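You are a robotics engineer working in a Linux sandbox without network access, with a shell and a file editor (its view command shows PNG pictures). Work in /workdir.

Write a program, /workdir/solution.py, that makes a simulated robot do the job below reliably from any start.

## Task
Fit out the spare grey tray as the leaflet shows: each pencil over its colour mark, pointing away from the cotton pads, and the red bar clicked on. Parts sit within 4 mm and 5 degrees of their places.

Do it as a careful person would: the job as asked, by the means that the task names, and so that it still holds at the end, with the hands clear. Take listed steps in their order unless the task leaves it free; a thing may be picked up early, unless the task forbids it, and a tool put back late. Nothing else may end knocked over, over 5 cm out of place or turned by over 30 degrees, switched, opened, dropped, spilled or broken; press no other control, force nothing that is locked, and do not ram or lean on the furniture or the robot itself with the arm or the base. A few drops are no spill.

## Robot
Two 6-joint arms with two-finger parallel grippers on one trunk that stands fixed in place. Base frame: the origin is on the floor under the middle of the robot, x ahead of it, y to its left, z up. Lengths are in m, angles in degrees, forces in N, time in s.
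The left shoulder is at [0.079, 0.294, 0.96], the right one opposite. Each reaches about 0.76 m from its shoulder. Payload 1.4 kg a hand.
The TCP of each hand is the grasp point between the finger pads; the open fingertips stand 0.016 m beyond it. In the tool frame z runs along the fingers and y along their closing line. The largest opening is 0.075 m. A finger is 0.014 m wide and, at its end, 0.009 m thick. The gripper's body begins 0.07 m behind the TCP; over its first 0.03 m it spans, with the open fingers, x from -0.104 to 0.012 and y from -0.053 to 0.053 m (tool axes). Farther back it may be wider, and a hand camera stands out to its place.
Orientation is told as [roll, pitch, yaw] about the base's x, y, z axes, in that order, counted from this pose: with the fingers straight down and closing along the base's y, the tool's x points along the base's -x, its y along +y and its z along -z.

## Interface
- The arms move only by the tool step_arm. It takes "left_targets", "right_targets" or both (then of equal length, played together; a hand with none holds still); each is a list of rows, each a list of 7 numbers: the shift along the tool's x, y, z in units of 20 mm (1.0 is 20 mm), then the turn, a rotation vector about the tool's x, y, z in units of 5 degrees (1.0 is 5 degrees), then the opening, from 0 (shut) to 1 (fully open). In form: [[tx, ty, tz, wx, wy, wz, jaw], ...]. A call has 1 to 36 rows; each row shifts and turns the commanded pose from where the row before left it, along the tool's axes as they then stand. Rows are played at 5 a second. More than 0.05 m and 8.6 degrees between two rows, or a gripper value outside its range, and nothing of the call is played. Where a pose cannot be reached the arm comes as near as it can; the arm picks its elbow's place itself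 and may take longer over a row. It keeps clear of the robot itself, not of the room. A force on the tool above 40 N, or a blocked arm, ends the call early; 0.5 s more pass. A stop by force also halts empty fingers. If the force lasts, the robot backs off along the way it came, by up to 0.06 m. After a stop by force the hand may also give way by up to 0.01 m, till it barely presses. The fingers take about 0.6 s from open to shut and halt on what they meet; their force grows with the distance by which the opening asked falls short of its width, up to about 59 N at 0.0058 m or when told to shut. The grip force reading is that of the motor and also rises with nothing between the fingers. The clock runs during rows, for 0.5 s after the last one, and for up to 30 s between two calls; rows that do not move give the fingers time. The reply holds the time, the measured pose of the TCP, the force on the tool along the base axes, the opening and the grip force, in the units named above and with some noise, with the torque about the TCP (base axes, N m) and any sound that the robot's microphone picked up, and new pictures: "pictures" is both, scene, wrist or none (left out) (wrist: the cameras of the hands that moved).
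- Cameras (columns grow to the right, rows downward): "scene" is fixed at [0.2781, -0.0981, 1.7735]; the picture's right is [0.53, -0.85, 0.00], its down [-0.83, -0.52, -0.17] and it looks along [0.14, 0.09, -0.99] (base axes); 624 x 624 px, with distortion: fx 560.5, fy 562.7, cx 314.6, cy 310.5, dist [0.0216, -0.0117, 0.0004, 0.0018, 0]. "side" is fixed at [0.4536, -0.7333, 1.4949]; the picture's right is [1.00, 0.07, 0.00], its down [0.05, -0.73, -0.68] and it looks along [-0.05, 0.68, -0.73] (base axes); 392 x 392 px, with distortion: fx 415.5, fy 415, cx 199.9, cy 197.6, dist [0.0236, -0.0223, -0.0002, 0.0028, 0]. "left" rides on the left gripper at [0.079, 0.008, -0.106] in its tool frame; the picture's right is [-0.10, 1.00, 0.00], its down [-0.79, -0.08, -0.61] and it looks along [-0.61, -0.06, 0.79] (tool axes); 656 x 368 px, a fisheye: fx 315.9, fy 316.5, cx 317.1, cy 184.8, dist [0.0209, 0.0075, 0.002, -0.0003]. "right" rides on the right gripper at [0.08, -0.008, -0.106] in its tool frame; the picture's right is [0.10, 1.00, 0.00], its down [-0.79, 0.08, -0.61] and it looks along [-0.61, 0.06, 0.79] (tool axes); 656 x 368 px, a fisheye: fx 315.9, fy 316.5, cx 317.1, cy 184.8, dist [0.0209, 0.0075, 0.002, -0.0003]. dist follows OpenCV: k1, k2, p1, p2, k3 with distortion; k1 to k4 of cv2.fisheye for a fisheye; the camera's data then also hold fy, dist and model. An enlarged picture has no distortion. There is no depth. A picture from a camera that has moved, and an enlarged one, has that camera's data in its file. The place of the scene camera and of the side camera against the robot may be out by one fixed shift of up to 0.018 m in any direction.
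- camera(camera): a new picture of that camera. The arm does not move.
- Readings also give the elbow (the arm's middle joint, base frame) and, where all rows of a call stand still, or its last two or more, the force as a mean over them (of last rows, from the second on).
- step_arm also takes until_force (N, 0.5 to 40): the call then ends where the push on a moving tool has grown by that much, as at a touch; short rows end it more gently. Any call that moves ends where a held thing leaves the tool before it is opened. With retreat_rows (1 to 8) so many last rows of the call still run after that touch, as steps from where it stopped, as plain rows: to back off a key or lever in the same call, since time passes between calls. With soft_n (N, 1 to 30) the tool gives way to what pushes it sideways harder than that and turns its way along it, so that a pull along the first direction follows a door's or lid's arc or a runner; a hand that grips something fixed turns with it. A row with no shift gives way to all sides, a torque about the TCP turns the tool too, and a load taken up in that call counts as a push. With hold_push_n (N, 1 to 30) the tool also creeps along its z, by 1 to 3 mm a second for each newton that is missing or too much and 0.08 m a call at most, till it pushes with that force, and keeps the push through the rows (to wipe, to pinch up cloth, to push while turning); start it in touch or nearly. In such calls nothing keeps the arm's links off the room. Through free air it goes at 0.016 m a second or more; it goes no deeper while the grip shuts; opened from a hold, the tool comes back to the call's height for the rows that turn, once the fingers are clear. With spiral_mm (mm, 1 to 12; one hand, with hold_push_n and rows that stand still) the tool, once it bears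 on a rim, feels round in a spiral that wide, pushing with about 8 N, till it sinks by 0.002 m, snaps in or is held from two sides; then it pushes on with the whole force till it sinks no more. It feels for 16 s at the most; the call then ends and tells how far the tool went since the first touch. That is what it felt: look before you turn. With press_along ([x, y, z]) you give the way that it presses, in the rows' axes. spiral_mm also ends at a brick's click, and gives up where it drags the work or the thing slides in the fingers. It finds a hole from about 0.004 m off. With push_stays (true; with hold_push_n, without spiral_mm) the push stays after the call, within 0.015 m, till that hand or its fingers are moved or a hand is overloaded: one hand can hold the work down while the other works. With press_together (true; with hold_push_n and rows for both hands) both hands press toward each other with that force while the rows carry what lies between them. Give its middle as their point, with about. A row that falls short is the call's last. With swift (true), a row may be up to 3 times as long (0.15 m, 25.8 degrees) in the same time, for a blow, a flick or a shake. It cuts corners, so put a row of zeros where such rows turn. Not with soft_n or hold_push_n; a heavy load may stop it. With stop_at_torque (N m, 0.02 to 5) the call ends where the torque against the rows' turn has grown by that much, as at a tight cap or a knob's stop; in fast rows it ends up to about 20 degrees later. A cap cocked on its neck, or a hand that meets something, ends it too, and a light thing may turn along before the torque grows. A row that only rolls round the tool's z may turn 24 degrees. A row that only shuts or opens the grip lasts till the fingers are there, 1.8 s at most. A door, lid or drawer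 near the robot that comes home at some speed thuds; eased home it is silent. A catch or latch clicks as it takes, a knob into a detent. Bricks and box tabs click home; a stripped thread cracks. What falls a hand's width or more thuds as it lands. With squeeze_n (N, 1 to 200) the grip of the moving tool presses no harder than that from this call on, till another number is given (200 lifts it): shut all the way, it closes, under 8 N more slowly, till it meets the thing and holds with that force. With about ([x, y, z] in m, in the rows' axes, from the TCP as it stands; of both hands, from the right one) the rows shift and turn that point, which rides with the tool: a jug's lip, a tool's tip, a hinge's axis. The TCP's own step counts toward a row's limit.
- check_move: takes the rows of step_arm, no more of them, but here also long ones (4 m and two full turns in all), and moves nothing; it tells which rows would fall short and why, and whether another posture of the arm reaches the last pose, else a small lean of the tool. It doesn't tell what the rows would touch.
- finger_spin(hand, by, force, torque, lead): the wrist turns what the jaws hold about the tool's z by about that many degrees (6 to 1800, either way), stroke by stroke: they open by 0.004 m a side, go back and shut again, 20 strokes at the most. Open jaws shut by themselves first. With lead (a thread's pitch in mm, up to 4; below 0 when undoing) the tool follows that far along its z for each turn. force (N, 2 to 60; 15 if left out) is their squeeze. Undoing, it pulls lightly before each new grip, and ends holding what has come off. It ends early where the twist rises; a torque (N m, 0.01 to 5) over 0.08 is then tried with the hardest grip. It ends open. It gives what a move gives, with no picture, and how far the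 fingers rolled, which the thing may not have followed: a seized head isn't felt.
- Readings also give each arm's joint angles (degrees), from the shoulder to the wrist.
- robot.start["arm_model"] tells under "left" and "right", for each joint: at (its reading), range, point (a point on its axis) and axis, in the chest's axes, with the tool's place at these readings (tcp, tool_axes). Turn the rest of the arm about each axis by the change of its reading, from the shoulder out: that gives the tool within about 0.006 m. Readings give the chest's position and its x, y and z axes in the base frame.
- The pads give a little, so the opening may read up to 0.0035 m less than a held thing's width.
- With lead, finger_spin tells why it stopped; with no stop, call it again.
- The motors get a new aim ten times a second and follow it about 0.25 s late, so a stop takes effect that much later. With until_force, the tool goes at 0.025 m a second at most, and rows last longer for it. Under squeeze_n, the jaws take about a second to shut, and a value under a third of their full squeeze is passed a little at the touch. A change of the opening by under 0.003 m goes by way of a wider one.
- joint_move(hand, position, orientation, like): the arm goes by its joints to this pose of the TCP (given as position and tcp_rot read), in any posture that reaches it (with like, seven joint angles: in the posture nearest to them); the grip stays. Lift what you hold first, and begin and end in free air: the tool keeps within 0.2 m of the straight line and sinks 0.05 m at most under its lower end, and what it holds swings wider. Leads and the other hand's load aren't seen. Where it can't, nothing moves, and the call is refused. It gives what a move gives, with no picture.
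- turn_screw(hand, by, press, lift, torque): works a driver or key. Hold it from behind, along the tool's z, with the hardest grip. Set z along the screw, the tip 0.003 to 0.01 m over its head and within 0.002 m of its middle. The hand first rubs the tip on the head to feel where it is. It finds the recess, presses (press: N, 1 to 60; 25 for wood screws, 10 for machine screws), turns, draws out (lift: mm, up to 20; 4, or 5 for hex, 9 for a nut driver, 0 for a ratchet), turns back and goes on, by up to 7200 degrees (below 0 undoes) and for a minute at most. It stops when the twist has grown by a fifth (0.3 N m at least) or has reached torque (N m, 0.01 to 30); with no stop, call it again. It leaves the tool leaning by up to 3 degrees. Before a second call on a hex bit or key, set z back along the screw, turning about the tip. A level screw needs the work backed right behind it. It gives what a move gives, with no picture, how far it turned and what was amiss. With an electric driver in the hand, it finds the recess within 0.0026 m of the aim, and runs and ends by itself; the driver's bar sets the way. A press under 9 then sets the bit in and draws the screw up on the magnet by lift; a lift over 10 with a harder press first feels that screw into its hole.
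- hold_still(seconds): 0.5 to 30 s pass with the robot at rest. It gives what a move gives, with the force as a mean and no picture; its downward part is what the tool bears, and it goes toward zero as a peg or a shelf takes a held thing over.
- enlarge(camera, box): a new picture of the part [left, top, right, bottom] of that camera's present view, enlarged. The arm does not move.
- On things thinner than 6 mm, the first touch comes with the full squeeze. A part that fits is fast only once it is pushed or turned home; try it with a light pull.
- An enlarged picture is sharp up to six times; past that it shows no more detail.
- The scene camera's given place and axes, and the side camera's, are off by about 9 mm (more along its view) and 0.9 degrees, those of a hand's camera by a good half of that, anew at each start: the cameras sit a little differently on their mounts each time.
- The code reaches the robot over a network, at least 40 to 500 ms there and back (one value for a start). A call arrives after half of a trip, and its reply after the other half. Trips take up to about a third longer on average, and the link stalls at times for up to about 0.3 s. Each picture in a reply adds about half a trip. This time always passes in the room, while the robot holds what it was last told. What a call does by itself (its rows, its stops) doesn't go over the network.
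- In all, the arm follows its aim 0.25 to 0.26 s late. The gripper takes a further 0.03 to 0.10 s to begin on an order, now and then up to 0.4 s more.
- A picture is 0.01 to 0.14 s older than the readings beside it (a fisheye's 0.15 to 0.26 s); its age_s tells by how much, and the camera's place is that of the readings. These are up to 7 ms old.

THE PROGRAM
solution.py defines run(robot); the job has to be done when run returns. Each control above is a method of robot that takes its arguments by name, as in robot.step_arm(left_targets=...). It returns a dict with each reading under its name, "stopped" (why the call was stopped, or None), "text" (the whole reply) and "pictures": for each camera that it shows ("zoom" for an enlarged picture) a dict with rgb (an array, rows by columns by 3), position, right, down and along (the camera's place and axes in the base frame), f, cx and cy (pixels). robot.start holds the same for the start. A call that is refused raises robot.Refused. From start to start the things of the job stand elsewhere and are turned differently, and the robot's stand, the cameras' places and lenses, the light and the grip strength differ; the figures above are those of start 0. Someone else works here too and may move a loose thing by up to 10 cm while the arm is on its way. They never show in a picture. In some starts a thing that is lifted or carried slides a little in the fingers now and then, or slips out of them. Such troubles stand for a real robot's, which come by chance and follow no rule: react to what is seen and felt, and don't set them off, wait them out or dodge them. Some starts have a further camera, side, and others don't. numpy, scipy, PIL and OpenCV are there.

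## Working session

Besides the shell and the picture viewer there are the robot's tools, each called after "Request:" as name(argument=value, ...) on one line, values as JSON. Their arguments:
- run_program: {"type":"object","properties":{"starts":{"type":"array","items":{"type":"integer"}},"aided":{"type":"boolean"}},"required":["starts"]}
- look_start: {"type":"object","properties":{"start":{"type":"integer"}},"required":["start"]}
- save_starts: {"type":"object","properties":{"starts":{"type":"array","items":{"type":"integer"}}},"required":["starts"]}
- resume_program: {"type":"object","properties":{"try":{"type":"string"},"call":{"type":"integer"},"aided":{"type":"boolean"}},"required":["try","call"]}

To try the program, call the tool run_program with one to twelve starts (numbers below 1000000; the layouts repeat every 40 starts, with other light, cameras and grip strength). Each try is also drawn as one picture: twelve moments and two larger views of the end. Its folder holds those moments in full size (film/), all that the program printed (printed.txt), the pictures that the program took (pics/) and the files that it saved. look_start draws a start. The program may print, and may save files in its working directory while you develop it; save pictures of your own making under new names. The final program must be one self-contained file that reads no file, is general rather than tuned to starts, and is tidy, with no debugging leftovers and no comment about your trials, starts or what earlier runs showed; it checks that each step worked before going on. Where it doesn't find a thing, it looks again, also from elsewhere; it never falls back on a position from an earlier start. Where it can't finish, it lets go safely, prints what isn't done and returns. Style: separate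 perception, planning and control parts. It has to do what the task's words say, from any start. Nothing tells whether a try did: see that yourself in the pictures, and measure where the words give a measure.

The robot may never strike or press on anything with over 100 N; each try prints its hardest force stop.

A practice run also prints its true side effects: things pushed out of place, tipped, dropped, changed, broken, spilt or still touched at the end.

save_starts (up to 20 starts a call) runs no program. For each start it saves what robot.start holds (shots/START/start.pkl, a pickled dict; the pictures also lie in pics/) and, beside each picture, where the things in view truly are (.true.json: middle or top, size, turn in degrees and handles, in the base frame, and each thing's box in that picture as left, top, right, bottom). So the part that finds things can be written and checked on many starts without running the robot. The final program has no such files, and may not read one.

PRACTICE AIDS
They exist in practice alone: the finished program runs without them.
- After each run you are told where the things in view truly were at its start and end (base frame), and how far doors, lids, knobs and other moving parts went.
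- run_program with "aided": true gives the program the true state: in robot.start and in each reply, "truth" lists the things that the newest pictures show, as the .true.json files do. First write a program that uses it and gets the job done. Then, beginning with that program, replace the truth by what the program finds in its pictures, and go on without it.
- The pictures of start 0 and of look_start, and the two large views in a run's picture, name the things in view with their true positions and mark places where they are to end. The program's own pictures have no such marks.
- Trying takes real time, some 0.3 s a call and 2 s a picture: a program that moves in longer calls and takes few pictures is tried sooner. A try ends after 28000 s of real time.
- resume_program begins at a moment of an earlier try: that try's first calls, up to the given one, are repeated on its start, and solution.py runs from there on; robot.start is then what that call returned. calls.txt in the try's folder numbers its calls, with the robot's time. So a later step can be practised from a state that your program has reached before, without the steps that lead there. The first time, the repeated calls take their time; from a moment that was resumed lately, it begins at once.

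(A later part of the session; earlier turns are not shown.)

```bash
cd /workdir && cat src/20_model.py src/21_parts.py
```

```text
# ======================================================================
# Models: the board, the tray, the parts and the hand
#
# The board's frame has its origin on the board under the tray's middle, x across the tray
# (from the red mark to the pink one), y along it (from the marks to the pads) and z up.
# A part's frame has its origin in the part's middle, x along it and z up as it is to sit.
# ======================================================================

UNKNOWN = "unknown"
COLOURS = ("red", "orange", "yellow", "green", "turquoise", "blue", "purple", "pink")
TONES = {name: np.log(np.array(rgb) + 8.0) for name, rgb in {
    "wood": (165, 140, 95), "table": (163, 157, 136), "backdrop": (150, 140, 115),
    "floor": (101, 91, 74), "wall": (100, 93, 79), "rim": (127, 122, 109), "rail": (130, 100, 65),
    "red": (188, 54, 49), "orange": (230, 114, 38), "yellow": (235, 197, 40),
    "green": (78, 161, 59), "turquoise": (49, 163, 145), "blue": (54, 79, 157),
    "purple": (124, 66, 128), "pink": (240, 145, 160), "cedar": (228, 165, 110),
    "divider": (212, 202, 172), "rest": (54, 51, 44), "bar": (172, 60, 47),
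    "pads": (220, 210, 181), "pink eraser": (220, 129, 112), "green eraser": (120, 165, 111),
    "band": (205, 155, 80), "finger": (65, 61, 52)}.items()}
SIDE_SHADE = 0.5
CREASED = ("rail", "wall", "divider", "pink eraser", "green eraser")

BOARD_HEIGHT = 748.0
BOARD_X, BOARD_Y, TABLE_Z = (-85, 255), (-305, 375), -8.0
WORK_X, WORK_Y = (-115, 340), (-410, 480)
FLOOR_Z, RIM_Z = 4.1, 30.0
TRAY_HALF = (67.0, 151.0)
PITCH = 15.5
DIVIDER_Y, REST_Y, BAR_Y, PENCIL_Y = 38.5, (-5.0, -105.0), -55.0, -58.0
RACK_X, RACK_Y, RACK_Z = -48.0 + 38.0 * np.arange(8), 275.0, 18.8
DIVIDER_STAND = (175.0, 120.0)
PENCIL_RADIUS = 3.55
FINGERTIP, FULL_OPENING = 16.0, 75.0


def rod(axis, span, centre, radii, material, sides=12, sharp=True):
    angles = np.arange(sides) * 2 * np.pi / sides
    return Solid([np.insert(np.array(centre) + r * np.array([math.cos(a), math.sin(a)]), axis, s)
                  for a in angles for s, r in zip(span, radii)], material, sharp)


def notched(span, notches, depth, heights, width, material):
    """A rail along x with V notches in its top."""
    low, high = heights
    solids = [box(span, width, (low, high - depth), material)]
    for a, b in zip([None] + list(notches), list(notches) + [None]):
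        left = [(span[0], high - depth), (span[0], high)] if a is None else [(a, high - depth), (a + depth, high)]
        right = [(span[1], high - depth), (span[1], high)] if b is None else [(b, high - depth), (b - depth, high)]
        solids.append(prism(left + right, 1, width, material))
    return solids


def mark_x(colour):
    return (COLOURS.index(colour) - 3.5) * PITCH


def board_solids():
    solids = [box(BOARD_X, BOARD_Y, (TABLE_Z, 0), "wood"),
              box((-105, 345), (-400, 600), (-40, TABLE_Z), "table", False)]
    for s in (-1, 1):
        for t in (-1, 1):
            solids.append(box((s * 71, s * 77), (t * 135, t * 161), (0, 7), "rail"))
            solids.append(box((s * 51, s * 77), (t * 155, t * 161), (0, 7), "rail"))
        for y, half in ((-10, 3.4), (55, 3.4), (DIVIDER_STAND[1], 1.9)):
            solids.append(box((145, 205), (y + s * half, y + s * (half + 4)), (0, 5.5), "rail"))
    for y in (RACK_Y - 45, RACK_Y + 45):
        solids += notched((-65, 235), RACK_X, 7, (0, 20.8), (y - 4, y + 4), "rail")
    return solids


def tray_solids():
    wx, wy = TRAY_HALF
    solids = [box((-wx, wx), (-wy, wy), (0, FLOOR_Z), "floor", False)]
    for colour in COLOURS:
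        x = (mark_x(colour) - 4, mark_x(colour) + 4)
        solids.append(box(x, (-146, -122), (FLOOR_Z, FLOOR_Z + 0.1), colour))
        solids.append(box(x, (-wy, -wy + 0.3), (5, 27), colour))
    for s in (-1, 1):
        solids.append(box((s * wx, s * (wx + 2.1)), (-149, 149), (0, 28.5), "wall"))
        solids.append(box((-65, 65), (s * wy, s * (wy + 2)), (0, 28.5), "wall"))
        solids.append(rod(1, (-149, 149), (s * 68.65, 28.9), (1.3, 1.3), "rim"))
        solids.append(rod(0, (-65, 65), (s * 152.6, 28.9), (1.3, 1.3), "rim"))
        for t in (-1, 1):
            solids.append(box((s * 65, s * 70.3), (t * 149, t * 154.3), (0, 30.3), UNKNOWN, False))
            solids.append(box((s * 69, s * 73), (BAR_Y + t * 7.7, BAR_Y + t * 10.7), (16, 30), UNKNOWN, False))
        for y, half, top in ((DIVIDER_Y, 5, 28), (REST_Y[0], 6.4, 20), (REST_Y[1], 6.4, 20)):
            solids.append(box((s * 62, s * wx), (y - half, y + half), (0, top), UNKNOWN, False))
    ribs = [((x - 1.5, x + 1.5), (52, 142)) for x in (-2.5, 1.9, 53.1)]
    ribs += [((-60, -10), (y - 1.5, y + 1.5)) for y in (61, 91.7, 105.3, 135.7)]
    return solids + [box(x, y, (0, 10), UNKNOWN, False) for x, y in ribs]


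def surroundings():
    """What the hand must keep clear of besides: the table top and the leaning leaflet."""
    return [box((-400, 700), (-700, 900), (-60, TABLE_Z), "table", False),
            prism([(345, TABLE_Z), (520, 327), (600, 327), (600, TABLE_Z)], 1, (-450, 420), UNKNOWN, False)]


def block(size, material):
    return [box(*((-s / 2, s / 2) for s in size), material)]


def pads_solids():
    return block((95.2, 43.2, 24.4), "pads") + block((2.5, 44, 25), "band")


def pencil_solids(colour):
    r = PENCIL_RADIUS
    return [rod(0, (-87.5, 69), (0, 0), (r, r), colour, 16),
            rod(0, (69, 81), (0, 0), (r, 1.6), "cedar", 8),
            rod(0, (81, 87.3), (0, 0), (1.6, 0.3), colour, 8)]


def rest_solids():
    return notched((-66.3, 66.3), [mark_x(c) for c in COLOURS], 6.9, (-8.8, 8.8), (-3, 3), "rest")


def bar_solids():
    solids = [box((-73.5, 73.5), (-7, 7), (-3.1, -0.6), "bar"),
              box((-24, 24), (-4, 4), (-0.6, 11.4), "bar"),
              box((-58.7, 58.7), (-5, 5), (-9.3, -3.1), "bar")]
    return solids + [prism([(s * 73.5, -3.1), (s * 70.6, -3.1), (s * 70.6, -9.5), (s * 72.5, -11.4),
                            (s * 73.5, -11.4)], 1, (-7, 7), "bar") for s in (-1, 1)]


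def finger_solids(opening, material="finger"):
    """The two fingers in the tool's frame."""
    sections = [(FINGERTIP, 6.5, -6.5, 0.1, 2.95, 2.95), (-11.1, 6.4, -28.5, 0.78, 7.9, 4.0),
                (-50.0, 7.0, -65.7, 4.2, 24.0, 10.0)]
    return [Solid([(x, side * (opening / 2 + y), z) for z, front, back, inner, outer, rear in pair
                   for x, y in ((front, inner), (back, inner), (front, outer), (back, rear))], material)
            for side in (-1, 1) for pair in (sections[:2], sections[1:])]


def hand_mask(opening):
    """What of the hand may hide things from its camera, with a margin."""
    solids = [box((-104, 16), (-opening / 2 - 30, opening / 2 + 30), (-75, -49), UNKNOWN, False),
              box((-104, 16), (-56, 56), (-130, -62), UNKNOWN, False)]
    for finger in finger_solids(opening):
        grown = finger.corners[:, None] + 0.8 * np.array(list(itertools.product((-1, 1), repeat=3)))
        solids.append(Solid(grown.reshape(-1, 3), UNKNOWN, False))
    return solids
class Part:
    """A thing to fit: its shape, its place in the tray, and where it is believed to be.

    `rolls` are the turns about its long axis in which it can lie, `twins` the turns that leave it
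    looking the same, and `bite` how far below its top the fingertips take it.
    """

    def __init__(self, name, kind, material, solids, goal, rolls, twins, bite):
        self.name, self.kind, self.material, self.solids = name, kind, material, solids
        self.goal, self.rolls, self.twins, self.bite = goal, rolls, twins, bite
        corners = np.vstack([s.corners for s in solids])
        self.half = np.abs(corners).max(0)
        self.pose, self.covariance, self.held = None, None, False

    def lies(self):
        """The ways in which it can lie along a given line."""
        ends = (0, 180) if self.kind == "pencil" else (0,)
        return [turn(Z_AXIS, end) @ turn(X_AXIS, roll) for end in ends for roll in self.rolls]

    def upright(self, t):
        """The same pose, named so that the part's z points as far up as it can."""
        if self.kind == "pencil":
            return t @ turn(X_AXIS, math.degrees(math.atan2(-t[2, 1], t[2, 2])))
        return max((t @ twin for twin in self.twins), key=lambda p: round(p[2, 2], 3))

    def miss(self, t):
        """How far (mm, degrees) a pose lies from the part's place."""
        return min((gap(self.goal, self.upright(t) @ twin) for twin in self.twins), key=lambda g: g[1])


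def parts_in_order():
    """The parts in the order of the leaflet's steps."""
    reversible = [np.eye(4), turn(Z_AXIS, 180)]
    even = reversible + [turn(X_AXIS, 180), turn(Y_AXIS, 180)]
    any_roll = (0, 90, -90, 180)
    parts = [Part("divider", "wall", "divider", block((132.6, 3, 26), "divider"),
                  shift(0, DIVIDER_Y, FLOOR_Z + 13), (0, 90), even, 12.0)]
    parts += [Part(name + " pencil rest", "wall", "rest", rest_solids(), shift(0, y, FLOOR_Z + 8.8),
                   any_roll, reversible, 12.5) for name, y in zip(("first", "second"), REST_Y)]
    parts += [Part(colour + " pencil", "pencil", colour, pencil_solids(colour),
                   shift(mark_x(colour), PENCIL_Y, 19.7) @ turn(Z_AXIS, -90), (0,), [np.eye(4)], 7.5)
              for colour in reversed(COLOURS)]
    parts.append(Part("cotton pads", "block", "pads", pads_solids(),
                      shift(27.5, 97, FLOOR_Z + 12.5) @ turn(Z_AXIS, 90), (0, 90), even, 14.0))
    parts += [Part(name, "block", name, block((55.6, 23.6, 14.8), name), shift(-35, y, FLOOR_Z + 7.5),
                   (0, 90), even, 8.0) for name, y in (("green eraser", 76.5), ("pink eraser", 120.5))]
    parts.append(Part("red bar", "bar", "bar", bar_solids(), shift(0, BAR_Y, 33.1), any_roll, reversible, 10.0))
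    return parts


class World:
    """The board with all that is known to lie on it or beside it."""

    def __init__(self):
        self.fixed = board_solids() + tray_solids()
        self.parts = parts_in_order()
        self.chest = []

    def solids(self, without=None):
        lying = [p for p in self.parts if p.pose is not None and not p.held and p is not without]
        return self.fixed + [s for p in lying for s in placed(p.solids, p.pose)]

    def obstacles(self, without=None):
        return self.solids(without) + surroundings() + self.chest

    def resting(self, part, level):
        """The pose in which a part, let down from a level pose, comes to lie on what is under it."""
        along, across = level[:3, 0], np.cross(Z_AXIS, level[:3, 0])
        width = np.abs(across @ level[:3, :3]) @ part.half
        u, v = (a.ravel() for a in np.meshgrid(np.linspace(-1, 1, 61) * (part.half[0] - 0.7),
                                               np.array([-1, 0, 1]) * max(width - 1.2, 0.3)))
        offsets = u[:, None] * along + v[:, None] * across
        over = turn(along, 180)
        belly = height_at(placed(part.solids, over @ pose(level[:3, :3])), carry(over, offsets))
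        solids, points = self.solids(part), level[:3, 3] + offsets
        leeway = (-0.7, 0.7) if part.kind == "pencil" else (-2, -1, 0, 1, 2)
        ground = np.min([height_at(solids, points + side * across) for side in leeway], 0)
        needed = (np.maximum(ground, TABLE_Z) + belly).clip(-100)
        answer = linprog([1, 1, 1, 0.3 * width, 0.3 * width], -np.column_stack([np.ones_like(u), u, -u, v, -v]),
                         -needed, bounds=[(None, None)] + [(0, 0.5)] * 4).x
        pitch, roll = np.arctan([answer[1] - answer[2], answer[3] - answer[4]])
        rotation = rotation_of(along * roll * (width > 10) - across * pitch)
        return pose(rotation @ level[:3, :3], [*level[:2, 3], answer[0]])

    def lying(self, part, level):
        """Where a part lies near a level pose, and how unsure that is (in the part's frame)."""
        guess = self.resting(part, level)
        covariance = lying_spread(guess, 4, 1.5, 2.0, 3)
        for x, y in ((5, 0), (-5, 0), (0, 4), (0, -4)):
            other = self.resting(part, shift(*(x * level[:3, 0] + y * np.cross(Z_AXIS, level[:3, 0]))) @ level)
            other[:2, 3] = guess[:2, 3]
            step = step_of(inverse(guess) @ other)
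            covariance += np.outer(step, step) / 4
        return guess, covariance


def lying_spread(t, level, height, tilt, yaw):
    """The covariance, in its own frame, of a part that lies at pose `t`."""
    axes = np.kron(np.eye(2), t[:3, :3].T)
    return axes @ np.diag(np.array([level, level, height, tilt, tilt, yaw]) ** 2) @ axes.T


def height_at(solids, points):
    """The height of the topmost solid over each point; minus infinity where there is none."""
    eye = np.r_[points[:, :2].mean(0), 1e6]
    rays = unit(points * [1, 1, 0] - eye)
    return eye[2] + cast(solids, eye, rays)[1] * rays[:, 2]
```

```bash
cd /workdir && cat src/30_view.py src/31_fit.py src/32_locate.py
```

```text
# ======================================================================
# Perception: pictures and the fit of models to their edges
# ======================================================================

PIXEL_ORIGIN = 0.5
EDGE_NOISE = 0.6


class View:
    """One picture, its lens and its camera's pose: as read (`given`) and as found (`pose`)."""

    def __init__(self, picture):
        axes = np.column_stack([picture["right"], picture["down"], picture["along"]])
        u, _, vt = np.linalg.svd(axes)
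        self.given = pose(u @ vt, np.array(picture["position"]) * 1000)
        self.pose = self.given
        self.rgb = np.asarray(picture["rgb"])
        self.tone = np.log(self.rgb.astype(np.float32) + 8)
        self.size = np.array(self.rgb.shape[1::-1])
        self.focal = np.array([picture["f"], picture.get("fy", picture["f"])], float)
        self.centre = np.array([picture["cx"], picture["cy"]], float) - PIXEL_ORIGIN
        self.dist = np.array(picture.get("dist", [0] * 5), float)
        self.fisheye = picture.get("model") == "fisheye"

    def lens(self, points):
        """Pixels of points that are given in the camera's frame."""
        x, y, z = np.moveaxis(points, -1, 0)
        k = self.dist
        if self.fisheye:
            r = np.hypot(x, y) + 1e-9
            a = np.arctan2(r, z)
            a2 = np.minimum(a * a, 2.5)
            scale = a * (1 + a2 * (k[0] + a2 * (k[1] + a2 * (k[2] + a2 * k[3])))) / r
            u, v = x * scale, y * scale
        else:
            z = np.maximum(z, 1e-3)
            x, y = x / z, y / z
            r2 = np.minimum(x * x + y * y, 1.5)
            scale = 1 + r2 * (k[0] + r2 * (k[1] + r2 * k[4]))
            u = x * scale + 2 * k[2] * x * y + k[3] * (r2 + 2 * x * x)
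            v = y * scale + 2 * k[3] * x * y + k[2] * (r2 + 2 * y * y)
        return np.stack([u, v], -1) * self.focal + self.centre

    def project(self, points):
        return self.lens(carry(inverse(self.pose), points))

    def rays(self, pixels):
        """Directions, in the frame of `pose`, in which pixels look."""
        flat = (pixels - self.centre) / self.focal
        for _ in range(4):
            if self.fisheye:
                a = np.linalg.norm(flat, axis=-1, keepdims=True)
                ray = np.concatenate([unit(flat) * np.sin(a), np.cos(a)], -1)
            else:
                ray = np.concatenate([flat, np.ones_like(flat[..., :1])], -1)
            flat = flat + 0.97 * (pixels - self.lens(ray)) / self.focal
        return unit(ray) @ self.pose[:3, :3].T

    def shows(self, pixels, margin=2):
        inside = ((pixels >= margin) & (pixels <= self.size - 1 - margin)).all(-1)
        if self.fisheye:
            inside &= np.linalg.norm((pixels - self.centre) / self.focal, axis=-1) < 1.06
        return inside

    def sample(self, pixels):
        """Log colours at a grid or a list of pixels."""
        grid = np.float32(pixels if pixels.ndim == 3 else pixels[None])
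        tones = cv2.remap(self.tone, grid[..., 0], grid[..., 1], cv2.INTER_LINEAR,
                          borderMode=cv2.BORDER_REPLICATE)
        return tones.reshape(pixels.shape[:-1] + (3,))
def tone_of(materials, normals):
    """The expected log colour of faces, up to the picture's own brightness and cast."""
    return np.array([TONES[m] for m in materials]) - SIDE_SHADE * (1 - normals[:, 2:].clip(0, 1))


def shade_split(tones):
    """Log colours as two hue values and a brightness that counts for less."""
    r, g, b = np.moveaxis(tones, -1, 0)
    return np.stack([(r - g) * 0.7, (r + g - 2 * b) * 0.41, (r + g + b) * 0.2], -1)


class Outline:
    """Points on those edges of a body at which a view should show a change of colour or shade."""

    def __init__(self, view, solids, body_pose, scenery, spacing=6.0):
        body = placed(solids, body_pose)
        eye = view.pose[:3, 3]
        points, tangents, inward, owners = self._edge_points(view, body, eye, spacing)
        pixels = view.project(points)
        along = unit(view.project(points + 0.2 * tangents) - pixels)
        normals = along[:, ::-1] * [1, -1]
        normals *= -np.sign(((view.project(points + 0.2 * inward) - pixels) * normals).sum(1))[:, None]

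        everything = body + list(scenery)
        names = np.array([s.material for s in everything] + [UNKNOWN])
        probes = pixels + np.array([-0.5, -1.6, 0.6, 2.0])[:, None, None] * normals
        index, ranges, faces = cast(everything, eye, view.rays(probes.reshape(-1, 2)))
        seen, ranges, faces = names[index].reshape(4, -1), ranges.reshape(4, -1), faces.reshape(4, -1, 3)
        own = np.linalg.norm(points - eye, axis=1)
        slack = 1.0 + 6 * own / view.focal[0]
        keep = ((seen[0] == names[owners]) & (seen[1] == seen[0]) & (seen[2] == seen[3])
                & (seen[0] != UNKNOWN) & (seen[2] != UNKNOWN)
                & ((seen[2] != seen[0]) | np.isin(seen[0], CREASED))
                & (np.abs(ranges[0] - own) < 3 * slack) & (ranges[2] > own - slack))
        contrast = np.zeros((len(points), 3))
        if keep.any():
            contrast[keep] = shade_split(tone_of(seen[3][keep], faces[3][keep])
                                         - tone_of(seen[1][keep], faces[1][keep]))
        keep &= np.linalg.norm(contrast, axis=1) > 0.11
        self.view, self.normals, self.contrast = view, normals[keep], contrast[keep]
        self.tolerance = 1.0 + 0.25 * view.focal[0] / own[keep]
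        self.points, self.materials = carry(inverse(body_pose), points[keep]), seen[0][keep]

    @staticmethod
    def _edge_points(view, body, eye, spacing):
        """Evenly spaced points on outlines and creases, their tangents, and the way into a face."""
        rows = []
        for i, solid in enumerate(body):
            if len(solid.edges):
                facing = solid.planes[:, :3] @ eye + solid.planes[:, 3] > 0
                front = facing[solid.sides]
                light = solid.planes[solid.sides, 2].clip(0, 1)
                creases = front.all(1) & (np.ptp(light, axis=1) > 0.5)
                useful = (front.sum(1) == 1) | creases
                lit = solid.sides[np.arange(len(front)), (front * (1 + light)).argmax(1)]
                rows.append((solid.edges[useful], solid.middles[lit[useful]], np.full(useful.sum(), i)))
        edges, middles, owners = map(np.concatenate, zip(*rows))
        shares = np.linspace(0, 1, 13)
        spans = edges[:, 1] - edges[:, 0]
        track = view.project(edges[:, :1] + shares[:, None] * spans[:, None])
        run = np.linalg.norm(np.diff(track, axis=1), axis=2).clip(1e-6, 400)
        run = np.cumsum(np.pad(run, ((0, 0), (1, 0))), axis=1)
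        which, places = [np.zeros(0, int)], [np.zeros(0)]
        for k in np.flatnonzero((run[:, -1] > 3) & view.shows(track, -60).any(1)):
            count = max(1, int(run[k, -1] / spacing))
            places.append(np.interp((np.arange(count) + 0.5) / count * run[k, -1], run[k], shares))
            which.append(np.full(count, k))
        which, places = np.concatenate(which), np.concatenate(places)
        points = edges[which, 0] + places[:, None] * spans[which]
        inside = view.shows(view.project(points), 4)
        points, which = points[inside], which[inside]
        return points, unit(spans[which]), unit(middles[which] - points), owners[which]

    def search(self, pixels, reach):
        """Offsets along the normals to the edges that look as expected, and which were found."""
        steps = np.arange(-math.ceil(reach) - 3, math.ceil(reach) + 3.1, 0.5)
        along = self.normals[:, ::-1] * [1, -1]
        line = pixels[:, None] + steps[None, :, None] * self.normals[:, None]
        tones = sum(self.view.sample(line + k * along[:, None]) for k in (-1.2, 0, 1.2)) / 3
        before = (tones[:, 1:-11] + tones[:, 2:-10] + tones[:, 3:-9]) / 3
        after = (tones[:, 11:-1] + tones[:, 10:-2] + tones[:, 9:-3]) / 3
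        change = shade_split(after - before)
        size = np.linalg.norm(self.contrast, axis=1)[:, None]
        match = (change * self.contrast[:, None]).sum(2) / size
        stray = np.sqrt(np.maximum((change ** 2).sum(2) - match ** 2, 0))
        score = (np.minimum(match, size + 0.1 * match) - 0.25 * (match - 1.8 * size).clip(0, 2 * size)
                 - 0.5 * stray) / size
        rows = np.arange(len(pixels))
        best = (score * (1 - 0.3 * (steps[6:-6] / (reach + 1)) ** 2)).argmax(1)
        colours = np.exp(tones)
        direction = unit(np.exp(after[rows, best]) - np.exp(before[rows, best]))
        slope = ((colours[:, 2:] - colours[:, :-2]) * direction[:, None]).sum(2)
        window = best[:, None] + 5 + np.arange(-3, 4)
        peak = window[rows, slope[rows[:, None], window].argmax(1)]
        window = peak[:, None] + np.arange(-2, 3)
        weight = np.maximum(slope[rows[:, None], window] - 0.4 * slope[rows, peak][:, None], 0) + 1e-9
        offsets = (weight * steps[window + 1]).sum(1) / weight.sum(1)
        found = (score[rows, best] > 0.22) & (match[rows, best] > 0.05) & self.view.shows(pixels, 3)
        return offsets, found


class Fit:
    """A body's pose fitted to its edges in some views.

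    `spread` (6 x k) holds the small motions, in the body's frame, that the guess may be out by.
    `share` is the part of the edge points that lie on an edge of the picture after the fit.
    """

    def __init__(self, views, solids, guess, spread, scenery, reach):
        self.guess, self.spread, self.pose = guess, np.asarray(spread, float), guess
        self.state = np.zeros(self.spread.shape[1])
        self.information = np.eye(len(self.state))
        self.share, self.count = 0.0, 0
        drawn = None
        for limit in self._reaches(reach):
            if drawn is None or self._moved(drawn) > 1.5:
                self.outlines = [Outline(v, solids, self.pose, scenery) for v in views]
                self.outlines = [o for o in self.outlines if len(o.points)]
                drawn = self.pose
            if not self.outlines:
                return
            self._improve(limit)

    @staticmethod
    def _reaches(reach):
        while reach > 3:
            yield reach
            reach *= 0.6
        yield from (3, 2.5)

    def _moved(self, drawn):
        return np.percentile(np.linalg.norm(self._pixels(self.pose) - self._pixels(drawn), axis=1), 90)

    def _pixels(self, t):
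        return np.concatenate([o.view.project(carry(t, o.points)) for o in self.outlines])

    def _pose_at(self, state):
        return self.guess @ nudge(self.spread @ state)

    def _improve(self, reach):
        normals = np.concatenate([o.normals for o in self.outlines])
        pixels = self._pixels(self.pose)
        searches = [o.search(o.view.project(carry(self.pose, o.points)), reach) for o in self.outlines]
        offsets, found = map(np.concatenate, zip(*searches))
        slopes = np.stack([((self._pixels(self._pose_at(self.state + 0.01 * e)) - pixels)
                            * normals).sum(1) / 0.01 for e in np.eye(len(self.state))], 1)
        _, group, sizes = np.unique(np.concatenate([o.materials for o in self.outlines]),
                                    return_inverse=True, return_counts=True)
        trust = found / (1 + sizes[group] / 70) / (EDGE_NOISE + 0.15 * reach) ** 2
        step = np.zeros_like(self.state)
        for scale in np.geomspace(max(reach * 0.7, 1.0), max(reach * 0.25, 0.6), 6):
            weights = trust / (1 + ((offsets - slopes @ step) / scale) ** 2) ** 2
            self.information = slopes.T @ (weights[:, None] * slopes) + np.eye(len(step))
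            step = np.linalg.solve(self.information, slopes.T @ (weights * offsets) - self.state)
        self.state = self.state + step
        self.pose = self._pose_at(self.state)
        tolerance = np.concatenate([o.tolerance for o in self.outlines])
        self.matched = found & (np.abs(offsets - slopes @ step) < tolerance)
        self.count, self.share = int(self.matched.sum()), self.matched.mean()

    @property
    def covariance(self):
        return self.spread @ np.linalg.solve(self.information, self.spread.T)
class CameraFix:
    """A camera's pose in the board's frame, from the known things that its views show.

    `guess` and `covariance` (small motions in the camera's frame) tell what is known before;
    `riders` are things that move with the camera, in its frame.
    """

    def __init__(self, views, solids, guess, covariance, riders=(), reach=8.0):
        for view in views:
            view.pose = guess
        spread = -adjoint(guess) @ np.linalg.cholesky(covariance)
        fit = Fit(views, solids, np.eye(4), spread, placed(riders, guess), reach)
        self.pose = inverse(fit.pose) @ guess
        self.share, self.count, self.fit = fit.share, fit.count, fit
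        back = np.linalg.inv(np.linalg.cholesky(covariance))
        self.information = back.T @ (fit.information - np.eye(6)) @ back
        self.surprise = np.linalg.norm(fit.state)
        for view in views:
            view.pose = self.pose


def overhead(view, frame, xs, ys, z):
    """A picture's log colours on a level grid (rows along y), and where the picture shows it."""
    grid = np.stack(np.broadcast_arrays(xs[None], ys[:, None], z), -1)
    pixels = view.project(carry(frame, grid))
    return view.sample(pixels), view.shows(pixels)


def find_board(view):
    """Guesses of the board's pose in the base frame, best first, from a picture from above."""
    cell = 4.0
    xs, ys = np.arange(BOARD_X[0] - 12, BOARD_X[1] + 12, cell), np.arange(BOARD_Y[0] - 12, BOARD_Y[1] + 12, cell)
    solids = board_solids() + tray_solids()
    eye = np.array([0, 0, 1e5])
    grid = np.stack(np.broadcast_arrays(xs[None], ys[:, None], 0), -1).reshape(-1, 3)
    index = cast(solids, eye, unit(grid - eye))[0]
    tones = np.array([TONES.get(s.material, TONES["wall"]) for s in solids])[index]
    pattern = np.float32(shade_split(tones).reshape(len(ys), len(xs), 3))
    pattern = cv2.GaussianBlur(pattern, (0, 0), 0.7)
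    span = np.arange(-640, 640, cell)
    guesses = []
    for yaw in range(-180, 180, 3):
        frame = shift(400, 0, BOARD_HEIGHT) @ turn(Z_AXIS, yaw)
        picture = np.float32(shade_split(overhead(view, frame, span, span, 0)[0]))
        _, score, _, (column, row) = cv2.minMaxLoc(cv2.matchTemplate(picture, pattern, cv2.TM_CCOEFF_NORMED))
        guesses.append((score, frame @ shift(span[column] - xs[0], span[row] - ys[0])))
    return [guess for _, guess in sorted(guesses, key=lambda g: -g[0])[:4]]
```

```bash
cd /workdir && cat src/33_find.py src/40_kinematics.py
```

```text
def chroma(tones):
    """The hue and saturation of log colours as a point in a plane; grey lies at its origin."""
    r, g, b = np.moveaxis(np.exp(tones - TONES["table"]), -1, 0)
    return np.stack([(r - g) * 2.1, (r + g - 2 * b) * 1.2], -1) / (r + g + b)[..., None]


def likeness(tones, expected, shading=0.0):
    """How well log colours match (0 to 1) a colour that may be up to `shading` darker."""
    wanted = chroma(expected)
    error, vivid = chroma(tones) - wanted, np.linalg.norm(wanted, axis=-1)
    radial = (error * unit(wanted)).sum(-1)
    aside = (error ** 2).sum(-1) - radial ** 2
    light = np.log(np.exp(tones).sum(-1) / np.exp(expected).sum(-1))
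    light = light - np.clip(light, -shading, 0)
    return np.exp(-0.5 * (aside / (0.05 + 0.08 * vivid) ** 2 + (radial / (0.06 + 0.25 * vivid)) ** 2
                          + (light / (0.14 + 0.3 * vivid)) ** 2))


class Evidence:
    """Weighs the colours that a view shows around a spot for and against a body lying there."""

    def __init__(self, view, scenery, solids, body_pose):
        self.eye = view.pose[:3, 3]
        corners = np.vstack([s.corners for s in solids])
        half = np.abs(corners).max(0)
        half[1:] = half[1:].max()
        grid = np.array(list(itertools.product(np.linspace(-1, 1, 9), (-1, 1), (-1, 1))))
        outline = view.project(carry(body_pose, grid * (half + [25, 12, 12])))
        region = np.zeros(view.size[::-1], np.uint8)
        cv2.fillConvexPoly(region, cv2.convexHull(np.int32(outline.clip(-3000, 3000))), 1)
        stride = int(math.sqrt(region.sum() / 5000)) + 1
        pixels = np.argwhere(region[::stride, ::stride])[:, ::-1] * float(stride)
        pixels = pixels[view.shows(pixels)]
        self.rays = view.rays(pixels)
        self.tones = view.tone[np.int32(pixels[:, 1]), np.int32(pixels[:, 0])]
        expected, self.ranges, known = self._render(scenery)
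        ground = known & ~np.isfinite(cast(placed(solids, body_pose), self.eye, self.rays)[1])
        if ground.sum() > 20:
            self.tones = self.tones - np.median((self.tones - expected)[ground], 0)
        self.without = np.where(known, likeness(self.tones, expected, 0.25), 0.4)

    def _render(self, solids):
        index, ranges, normals = cast(solids, self.eye, self.rays)
        names = np.array([s.material for s in solids] + [UNKNOWN])[index]
        known = names != UNKNOWN
        expected = np.zeros((len(names), 3))
        if known.any():
            expected[known] = tone_of(names[known], normals[known])
        return expected, ranges, known

    def gain(self, solids, body_pose):
        """How much better the colours are explained with the body: in all, and per pixel of it."""
        expected, ranges, known = self._render(placed(solids, body_pose))
        shown = known & (ranges < self.ranges + 1)
        gains = (likeness(self.tones, expected + 0.1, 0.3) - self.without)[shown]
        return gains.sum(), gains.sum() / (len(gains) + 5)


class Sighting:
    """A part's pose fitted in some views, with how well the pictures bear it out."""

    def __init__(self, views, part, guess, covariance, scenery, reach):
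        values, vectors = np.linalg.eigh(covariance)
        self.fit = Fit(views, part.solids, guess, vectors * np.sqrt(values.clip(1e-6)), scenery, reach)
        self.pose, self.covariance = self.fit.pose, self.fit.covariance
        self.share, self.count = self.fit.share, self.fit.count
        self.surprise = np.linalg.norm(self.fit.state)


class Survey:
    """The work area as some views from one place show it, searched for parts by their colours."""

    CELL, HEIGHT = 1.5, 6.0

    def __init__(self, views, world, blinds=()):
        self.views, self.world, self.blinds = views, world, list(blinds)
        self.xs, self.ys = np.arange(*WORK_X, self.CELL), np.arange(*WORK_Y, self.CELL)
        self.tones = np.zeros((len(self.ys), len(self.xs), 3), np.float32)
        self.shown = np.zeros(self.tones.shape[:2], bool)
        for view in sorted(views, key=lambda v: v.focal[0]):
            tones, shown = overhead(view, np.eye(4), self.xs, self.ys, self.HEIGHT)
            self.tones[shown] = tones[shown]
            self.shown |= shown
        self.shown &= self._paint(self.blinds) < 0
        solids = world.solids()
        index = self._paint(solids)
        names = np.array([s.material for s in solids] + [UNKNOWN])[index]
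        error = self.tones - np.array([TONES.get(s.material, TONES["wall"]) for s in solids])[index]
        ground = self.shown & np.isin(names, ("wood", "table", "floor"))
        if ground.any():
            cast_off = np.median(error[ground], 0)
            light = (error - cast_off).mean(2)
            ground &= np.abs(error - cast_off - light[..., None]).max(2) < 0.08
            field = np.zeros_like(light)
            for limit in (0.5, 0.2):
                weight = np.float32(ground & (np.abs(light - field) < limit))
                field = cv2.blur(weight * light, (75, 75)) / (cv2.blur(weight, (75, 75)) + 0.02)
            self.tones -= np.float32(cast_off + field[..., None])

    def _paint(self, solids):
        """Which solid covers each cell, as seen from the camera (-1: none)."""
        eye = self.views[0].pose[:3, 3]
        index = np.full(self.shown.shape, -1, np.int32)
        for i in np.argsort([s.corners[:, 2].max() for s in solids]):
            offsets = solids[i].corners - eye
            flat = eye[:2] + offsets[:, :2] * (self.HEIGHT - eye[2]) / np.minimum(offsets[:, 2:], -5)
            cells = np.int32((flat - [self.xs[0], self.ys[0]]) / self.CELL * 4).clip(-30000, 30000)
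            cv2.fillConvexPoly(index, cv2.convexHull(cells), int(i), shift=2)
        return index

    def lines(self, part, count):
        """Level poses along which the part's colour shows, likeliest first."""
        solids = self.world.solids(part)
        index = self._paint(solids)
        expected = np.array([TONES.get(s.material, TONES["wall"]) for s in solids] + [np.zeros(3)])[index]
        plain = np.array([s.material in ("wood", "table", "floor") for s in solids] + [False])[index]
        behind = np.where(plain, likeness(self.tones, expected, 0.1), likeness(self.tones, expected, 0.6))
        pale = part.material in ("pads", "divider")
        own = likeness(self.tones, TONES[part.material] + 0.05, 0.1 if pale else 0.55)
        colour = np.float32(self.shown * own ** 2 / (own + behind + 0.02))
        length, narrow, wide = 2 * part.half[0], 2 * part.half[1:].min(), 2 * part.half[1:].max()
        inner = (length * 0.95, wide * 0.9 if pale or part.kind == "block" else narrow)
        sizes = [tuple(int(v / self.CELL / 2) * 2 + 1 for v in size)
                 for size in (inner, (length + 12, wide + 14), (length + 24, wide + 26))]
        hollow = np.prod(sizes[1]) / np.prod(sizes[2])
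        side = int(np.hypot(*colour.shape))
        peaks = []
        for yaw in np.arange(0, 180, 2.0 if length > 100 else 5.0):
            warp = cv2.getRotationMatrix2D((colour.shape[1] / 2, colour.shape[0] / 2), yaw, 1)
            warp[:, 2] += (side - np.array(colour.shape[::-1])) / 2
            turned = cv2.warpAffine(colour, warp, (side, side))
            body, near, far = (cv2.blur(turned, size) for size in sizes)
            score = body - (far - hollow * near) / (1 - hollow)
            for _ in range(2):
                _, best, _, spot = cv2.minMaxLoc(score)
                cv2.circle(score, spot, int(20 / self.CELL), -1, -1)
                cell = cv2.invertAffineTransform(warp) @ [*spot, 1]
                peaks.append((best, cell * self.CELL + [self.xs[0], self.ys[0]], yaw))
        chosen = []
        for score, spot, yaw in sorted(peaks, key=lambda p: -p[0]):
            offsets = [np.abs((spot - c[:2, 3]) @ c[:2, :2]) for c in chosen]
            if score > 0.15 and all(x > length / 2 or y > wide / 2 + 8 for x, y in offsets):
                chosen.append(shift(*spot, self.HEIGHT) @ turn(Z_AXIS, yaw))
        return chosen[:count]

    def best_view(self, t):
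        def merit(view):
            pixel = view.project(t[:3, 3])
            return min(np.r_[pixel, view.size - pixel].min(), 110) * math.sqrt(view.focal[0])
        return max(self.views, key=merit)

    def examine(self, part, guesses):
        """The best fit of a part out of some level poses that it may lie in."""
        view = self.best_view(guesses[0])
        scenery = self.world.solids(part) + self.blinds
        evidence = Evidence(view, scenery, part.solids, guesses[0])
        reach = min(25.0, 3 + 6 * view.focal[0] / np.linalg.norm((guesses[0] - view.pose)[:3, 3]))
        sightings = []
        for level in guesses:
            guess, covariance = self.world.lying(part, level)
            sighting = Sighting([view], part, guess, covariance, scenery, reach)
            sighting.gain, sighting.mean_gain = evidence.gain(part.solids, sighting.pose)
            sighting.merit = max(sighting.gain, 0.1) * sighting.share ** 2 * (1 + 0.15 * level[2, 2])
            sightings.append(sighting)
        return max(sightings, key=lambda s: s.merit)

    def along(self, part, line):
        """Level poses in which a part would show its colour along a line."""
        eye = self.views[0].pose[:3, 3]
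        guesses = []
        for lie in part.lies():
            level = line @ lie
            height = self.world.resting(part, level)[2, 3]
            level[:3, 3] = eye + (line[:3, 3] - eye) * (height - eye[2]) / (self.HEIGHT - eye[2])
            guesses.append(level @ shift(9.0 if part.kind == "pencil" else 0.0))
        return guesses

    def in_store(self, part):
        """The part's pose if it lies in the rack or stands in its holder."""
        if part.kind == "pencil":
            rows = np.abs(self.ys - RACK_Y) < 70
            own = likeness(self.tones[rows], TONES[part.material] + 0.05, 0.55) * self.shown[rows]
            eye = self.views[0].pose[:3, 3]
            seen_at = eye[0] + (RACK_X - eye[0]) * (self.HEIGHT - eye[2]) / (RACK_Z - eye[2])
            x = RACK_X[np.interp(seen_at, self.xs, ndimage.uniform_filter1d(own.mean(0), 3)).argmax()]
            sighting = self.examine(part, [shift(x, RACK_Y) @ turn(Z_AXIS, a) for a in (-90, 90)])
            return sighting if sighting.share > 0.7 and sighting.mean_gain > 0.25 else None
        if part.material == "divider":
            sighting = self.examine(part, [shift(*DIVIDER_STAND)])
            return sighting if sighting.share > 0.6 and sighting.mean_gain > 0.05 else None
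        return None

    def find(self, part):
        """The part's likeliest pose; None if nothing looks enough like it."""
        sighting = self.in_store(part)
        if sighting is not None:
            return sighting
        sightings = []
        for line in self.lines(part, 3):
            sighting = self.examine(part, self.along(part, line))
            if sighting.share > 0.45 and sighting.mean_gain > 0.17:
                sightings.append(sighting)
                if sighting.share > 0.75 and sighting.mean_gain > 0.25:
                    break
        return max(sightings, key=lambda s: s.share * s.mean_gain, default=None)
# ======================================================================
# Planning: arm kinematics, and the error between readings and the true hand
# ======================================================================

JOINTS = [0, 1, 3, 4, 5, 6]


def tool_reading(reply, hand):
    rotation = Rotation.from_euler("xyz", reply[hand + "_tcp_rot"], degrees=True).as_matrix()
    return pose(rotation @ np.diag([-1.0, 1, -1]), np.array(reply[hand + "_position"]) * 1000)


class Kinematics:
    """An arm in the base frame: a turning shoulder, three pitch joints, a swing and a roll."""

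    ZERO = np.array([0.0, 0, 90, 0, 90, 0])

    def __init__(self, start, hand):
        model = start["arm_model"][hand]
        chest = shift(*np.array(start["chest position"]) * 1000)
        self.low, self.high = np.array(model["range"])[JOINTS].T
        self.points = carry(chest, np.array(model["point"])[JOINTS] * 1000)
        self.axes = unit(np.array(model["axis"])[JOINTS])
        self.tool = chest @ pose(np.array(model["tool_axes"]).T, np.array(model["tcp"]) * 1000)
        self.points, axes, tool = self.chain(2 * self.ZERO - np.array(model["at"])[JOINTS])
        self.points[:, 1] = self.points[0, 1]
        self.axes, self.tool = np.round(axes), pose(np.round(tool[:3, :3]), tool[:3, 3])
        self.tool[1, 3] = self.points[0, 1]
        self.wrist = np.array([self.points[4, 0], self.points[0, 1], self.points[5, 2]])
        self.points[3, 2] = self.wrist[2]

    def chain(self, joints):
        """The joints' points and axes and the tool's pose."""
        t, points, axes = np.eye(4), [], []
        for point, axis, angle in zip(self.points, self.axes, np.radians(joints - self.ZERO)):
            points.append(carry(t, point))
            axes.append(t[:3, :3] @ axis)
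            rotation = rotation_of(axis * angle)
            t = t @ pose(rotation, point - rotation @ point)
        return np.array(points), np.array(axes), t @ self.tool

    def forward(self, joints):
        return self.chain(joints)[2]

    def solve(self, target):
        """The joint angles for a pose, elbow up; None if it is too far or too near."""
        wrist = carry(target @ inverse(self.tool), self.wrist) - self.points[0]
        azimuth = heading(wrist)
        rotation = turn(Z_AXIS, -azimuth)[:3, :3] @ target[:3, :3] @ self.tool[:3, :3].T
        swing = math.asin(np.clip(rotation[1, 0], -1, 1))
        pitch = math.atan2(-rotation[2, 0], rotation[0, 0])
        roll = math.atan2(-rotation[1, 2], rotation[1, 1])
        shoulder, upper, fore = np.diff(self.points[:4], axis=0)
        link = self.wrist[0] - self.points[3, 0]
        out = math.hypot(*wrist[:2]) - shoulder[0] - link * math.cos(pitch)
        up = wrist[2] - shoulder[2] + link * math.sin(pitch)
        a, b = np.linalg.norm(upper), np.linalg.norm(fore)
        cosine = (out * out + up * up - a * a - b * b) / (2 * a * b)
        if abs(cosine) > 1:
            return None
        bend = math.acos(cosine)
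        lean = math.atan2(out, up) - math.atan2(b * math.sin(bend), a + b * cosine)
        second = lean - math.atan2(upper[0], upper[2])
        third = lean + bend - math.atan2(fore[0], fore[2]) - second
        angles = np.degrees([0, second, third, pitch - second - third,
                             swing * self.axes[4, 2], roll * self.axes[5, 0]])
        angles[0] = azimuth * self.axes[0, 2]
        return self.ZERO + wrap(angles)

    def slack(self, joints):
        """Degrees to the nearest joint limit or to the stretched elbow; negative if beyond."""
        if joints is None:
            return -90.0
        return min((joints - self.low).min(), (self.high - joints).min(), (joints[2] - 26) / 2)

    def jacobian(self, joints):
        """Small tool motions (tool frame) per degree of each joint, and the joints' loads."""
        points, axes, tool = self.chain(joints)
        rotation = tool[:3, :3]
        slopes = np.vstack([rotation.T @ np.cross(axes, tool[:3, 3] - points).T * math.radians(1),
                            rotation.T @ axes.T])
        masses = [((points[1] + points[2]) / 2, 1.3, 2), ((points[2] + points[3]) / 2, 1.0, 3),
                  (points[4], 0.5, 4), (carry(tool, (-40, 0, -110)), 0.9, 6)]
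        loads = np.zeros(6)
        for centre, mass, carriers in masses:
            loads[:carriers] += (np.cross(centre - points, (0, 0, -0.0098 * mass)) * axes).sum(1)[:carriers]
        return slopes, loads
```

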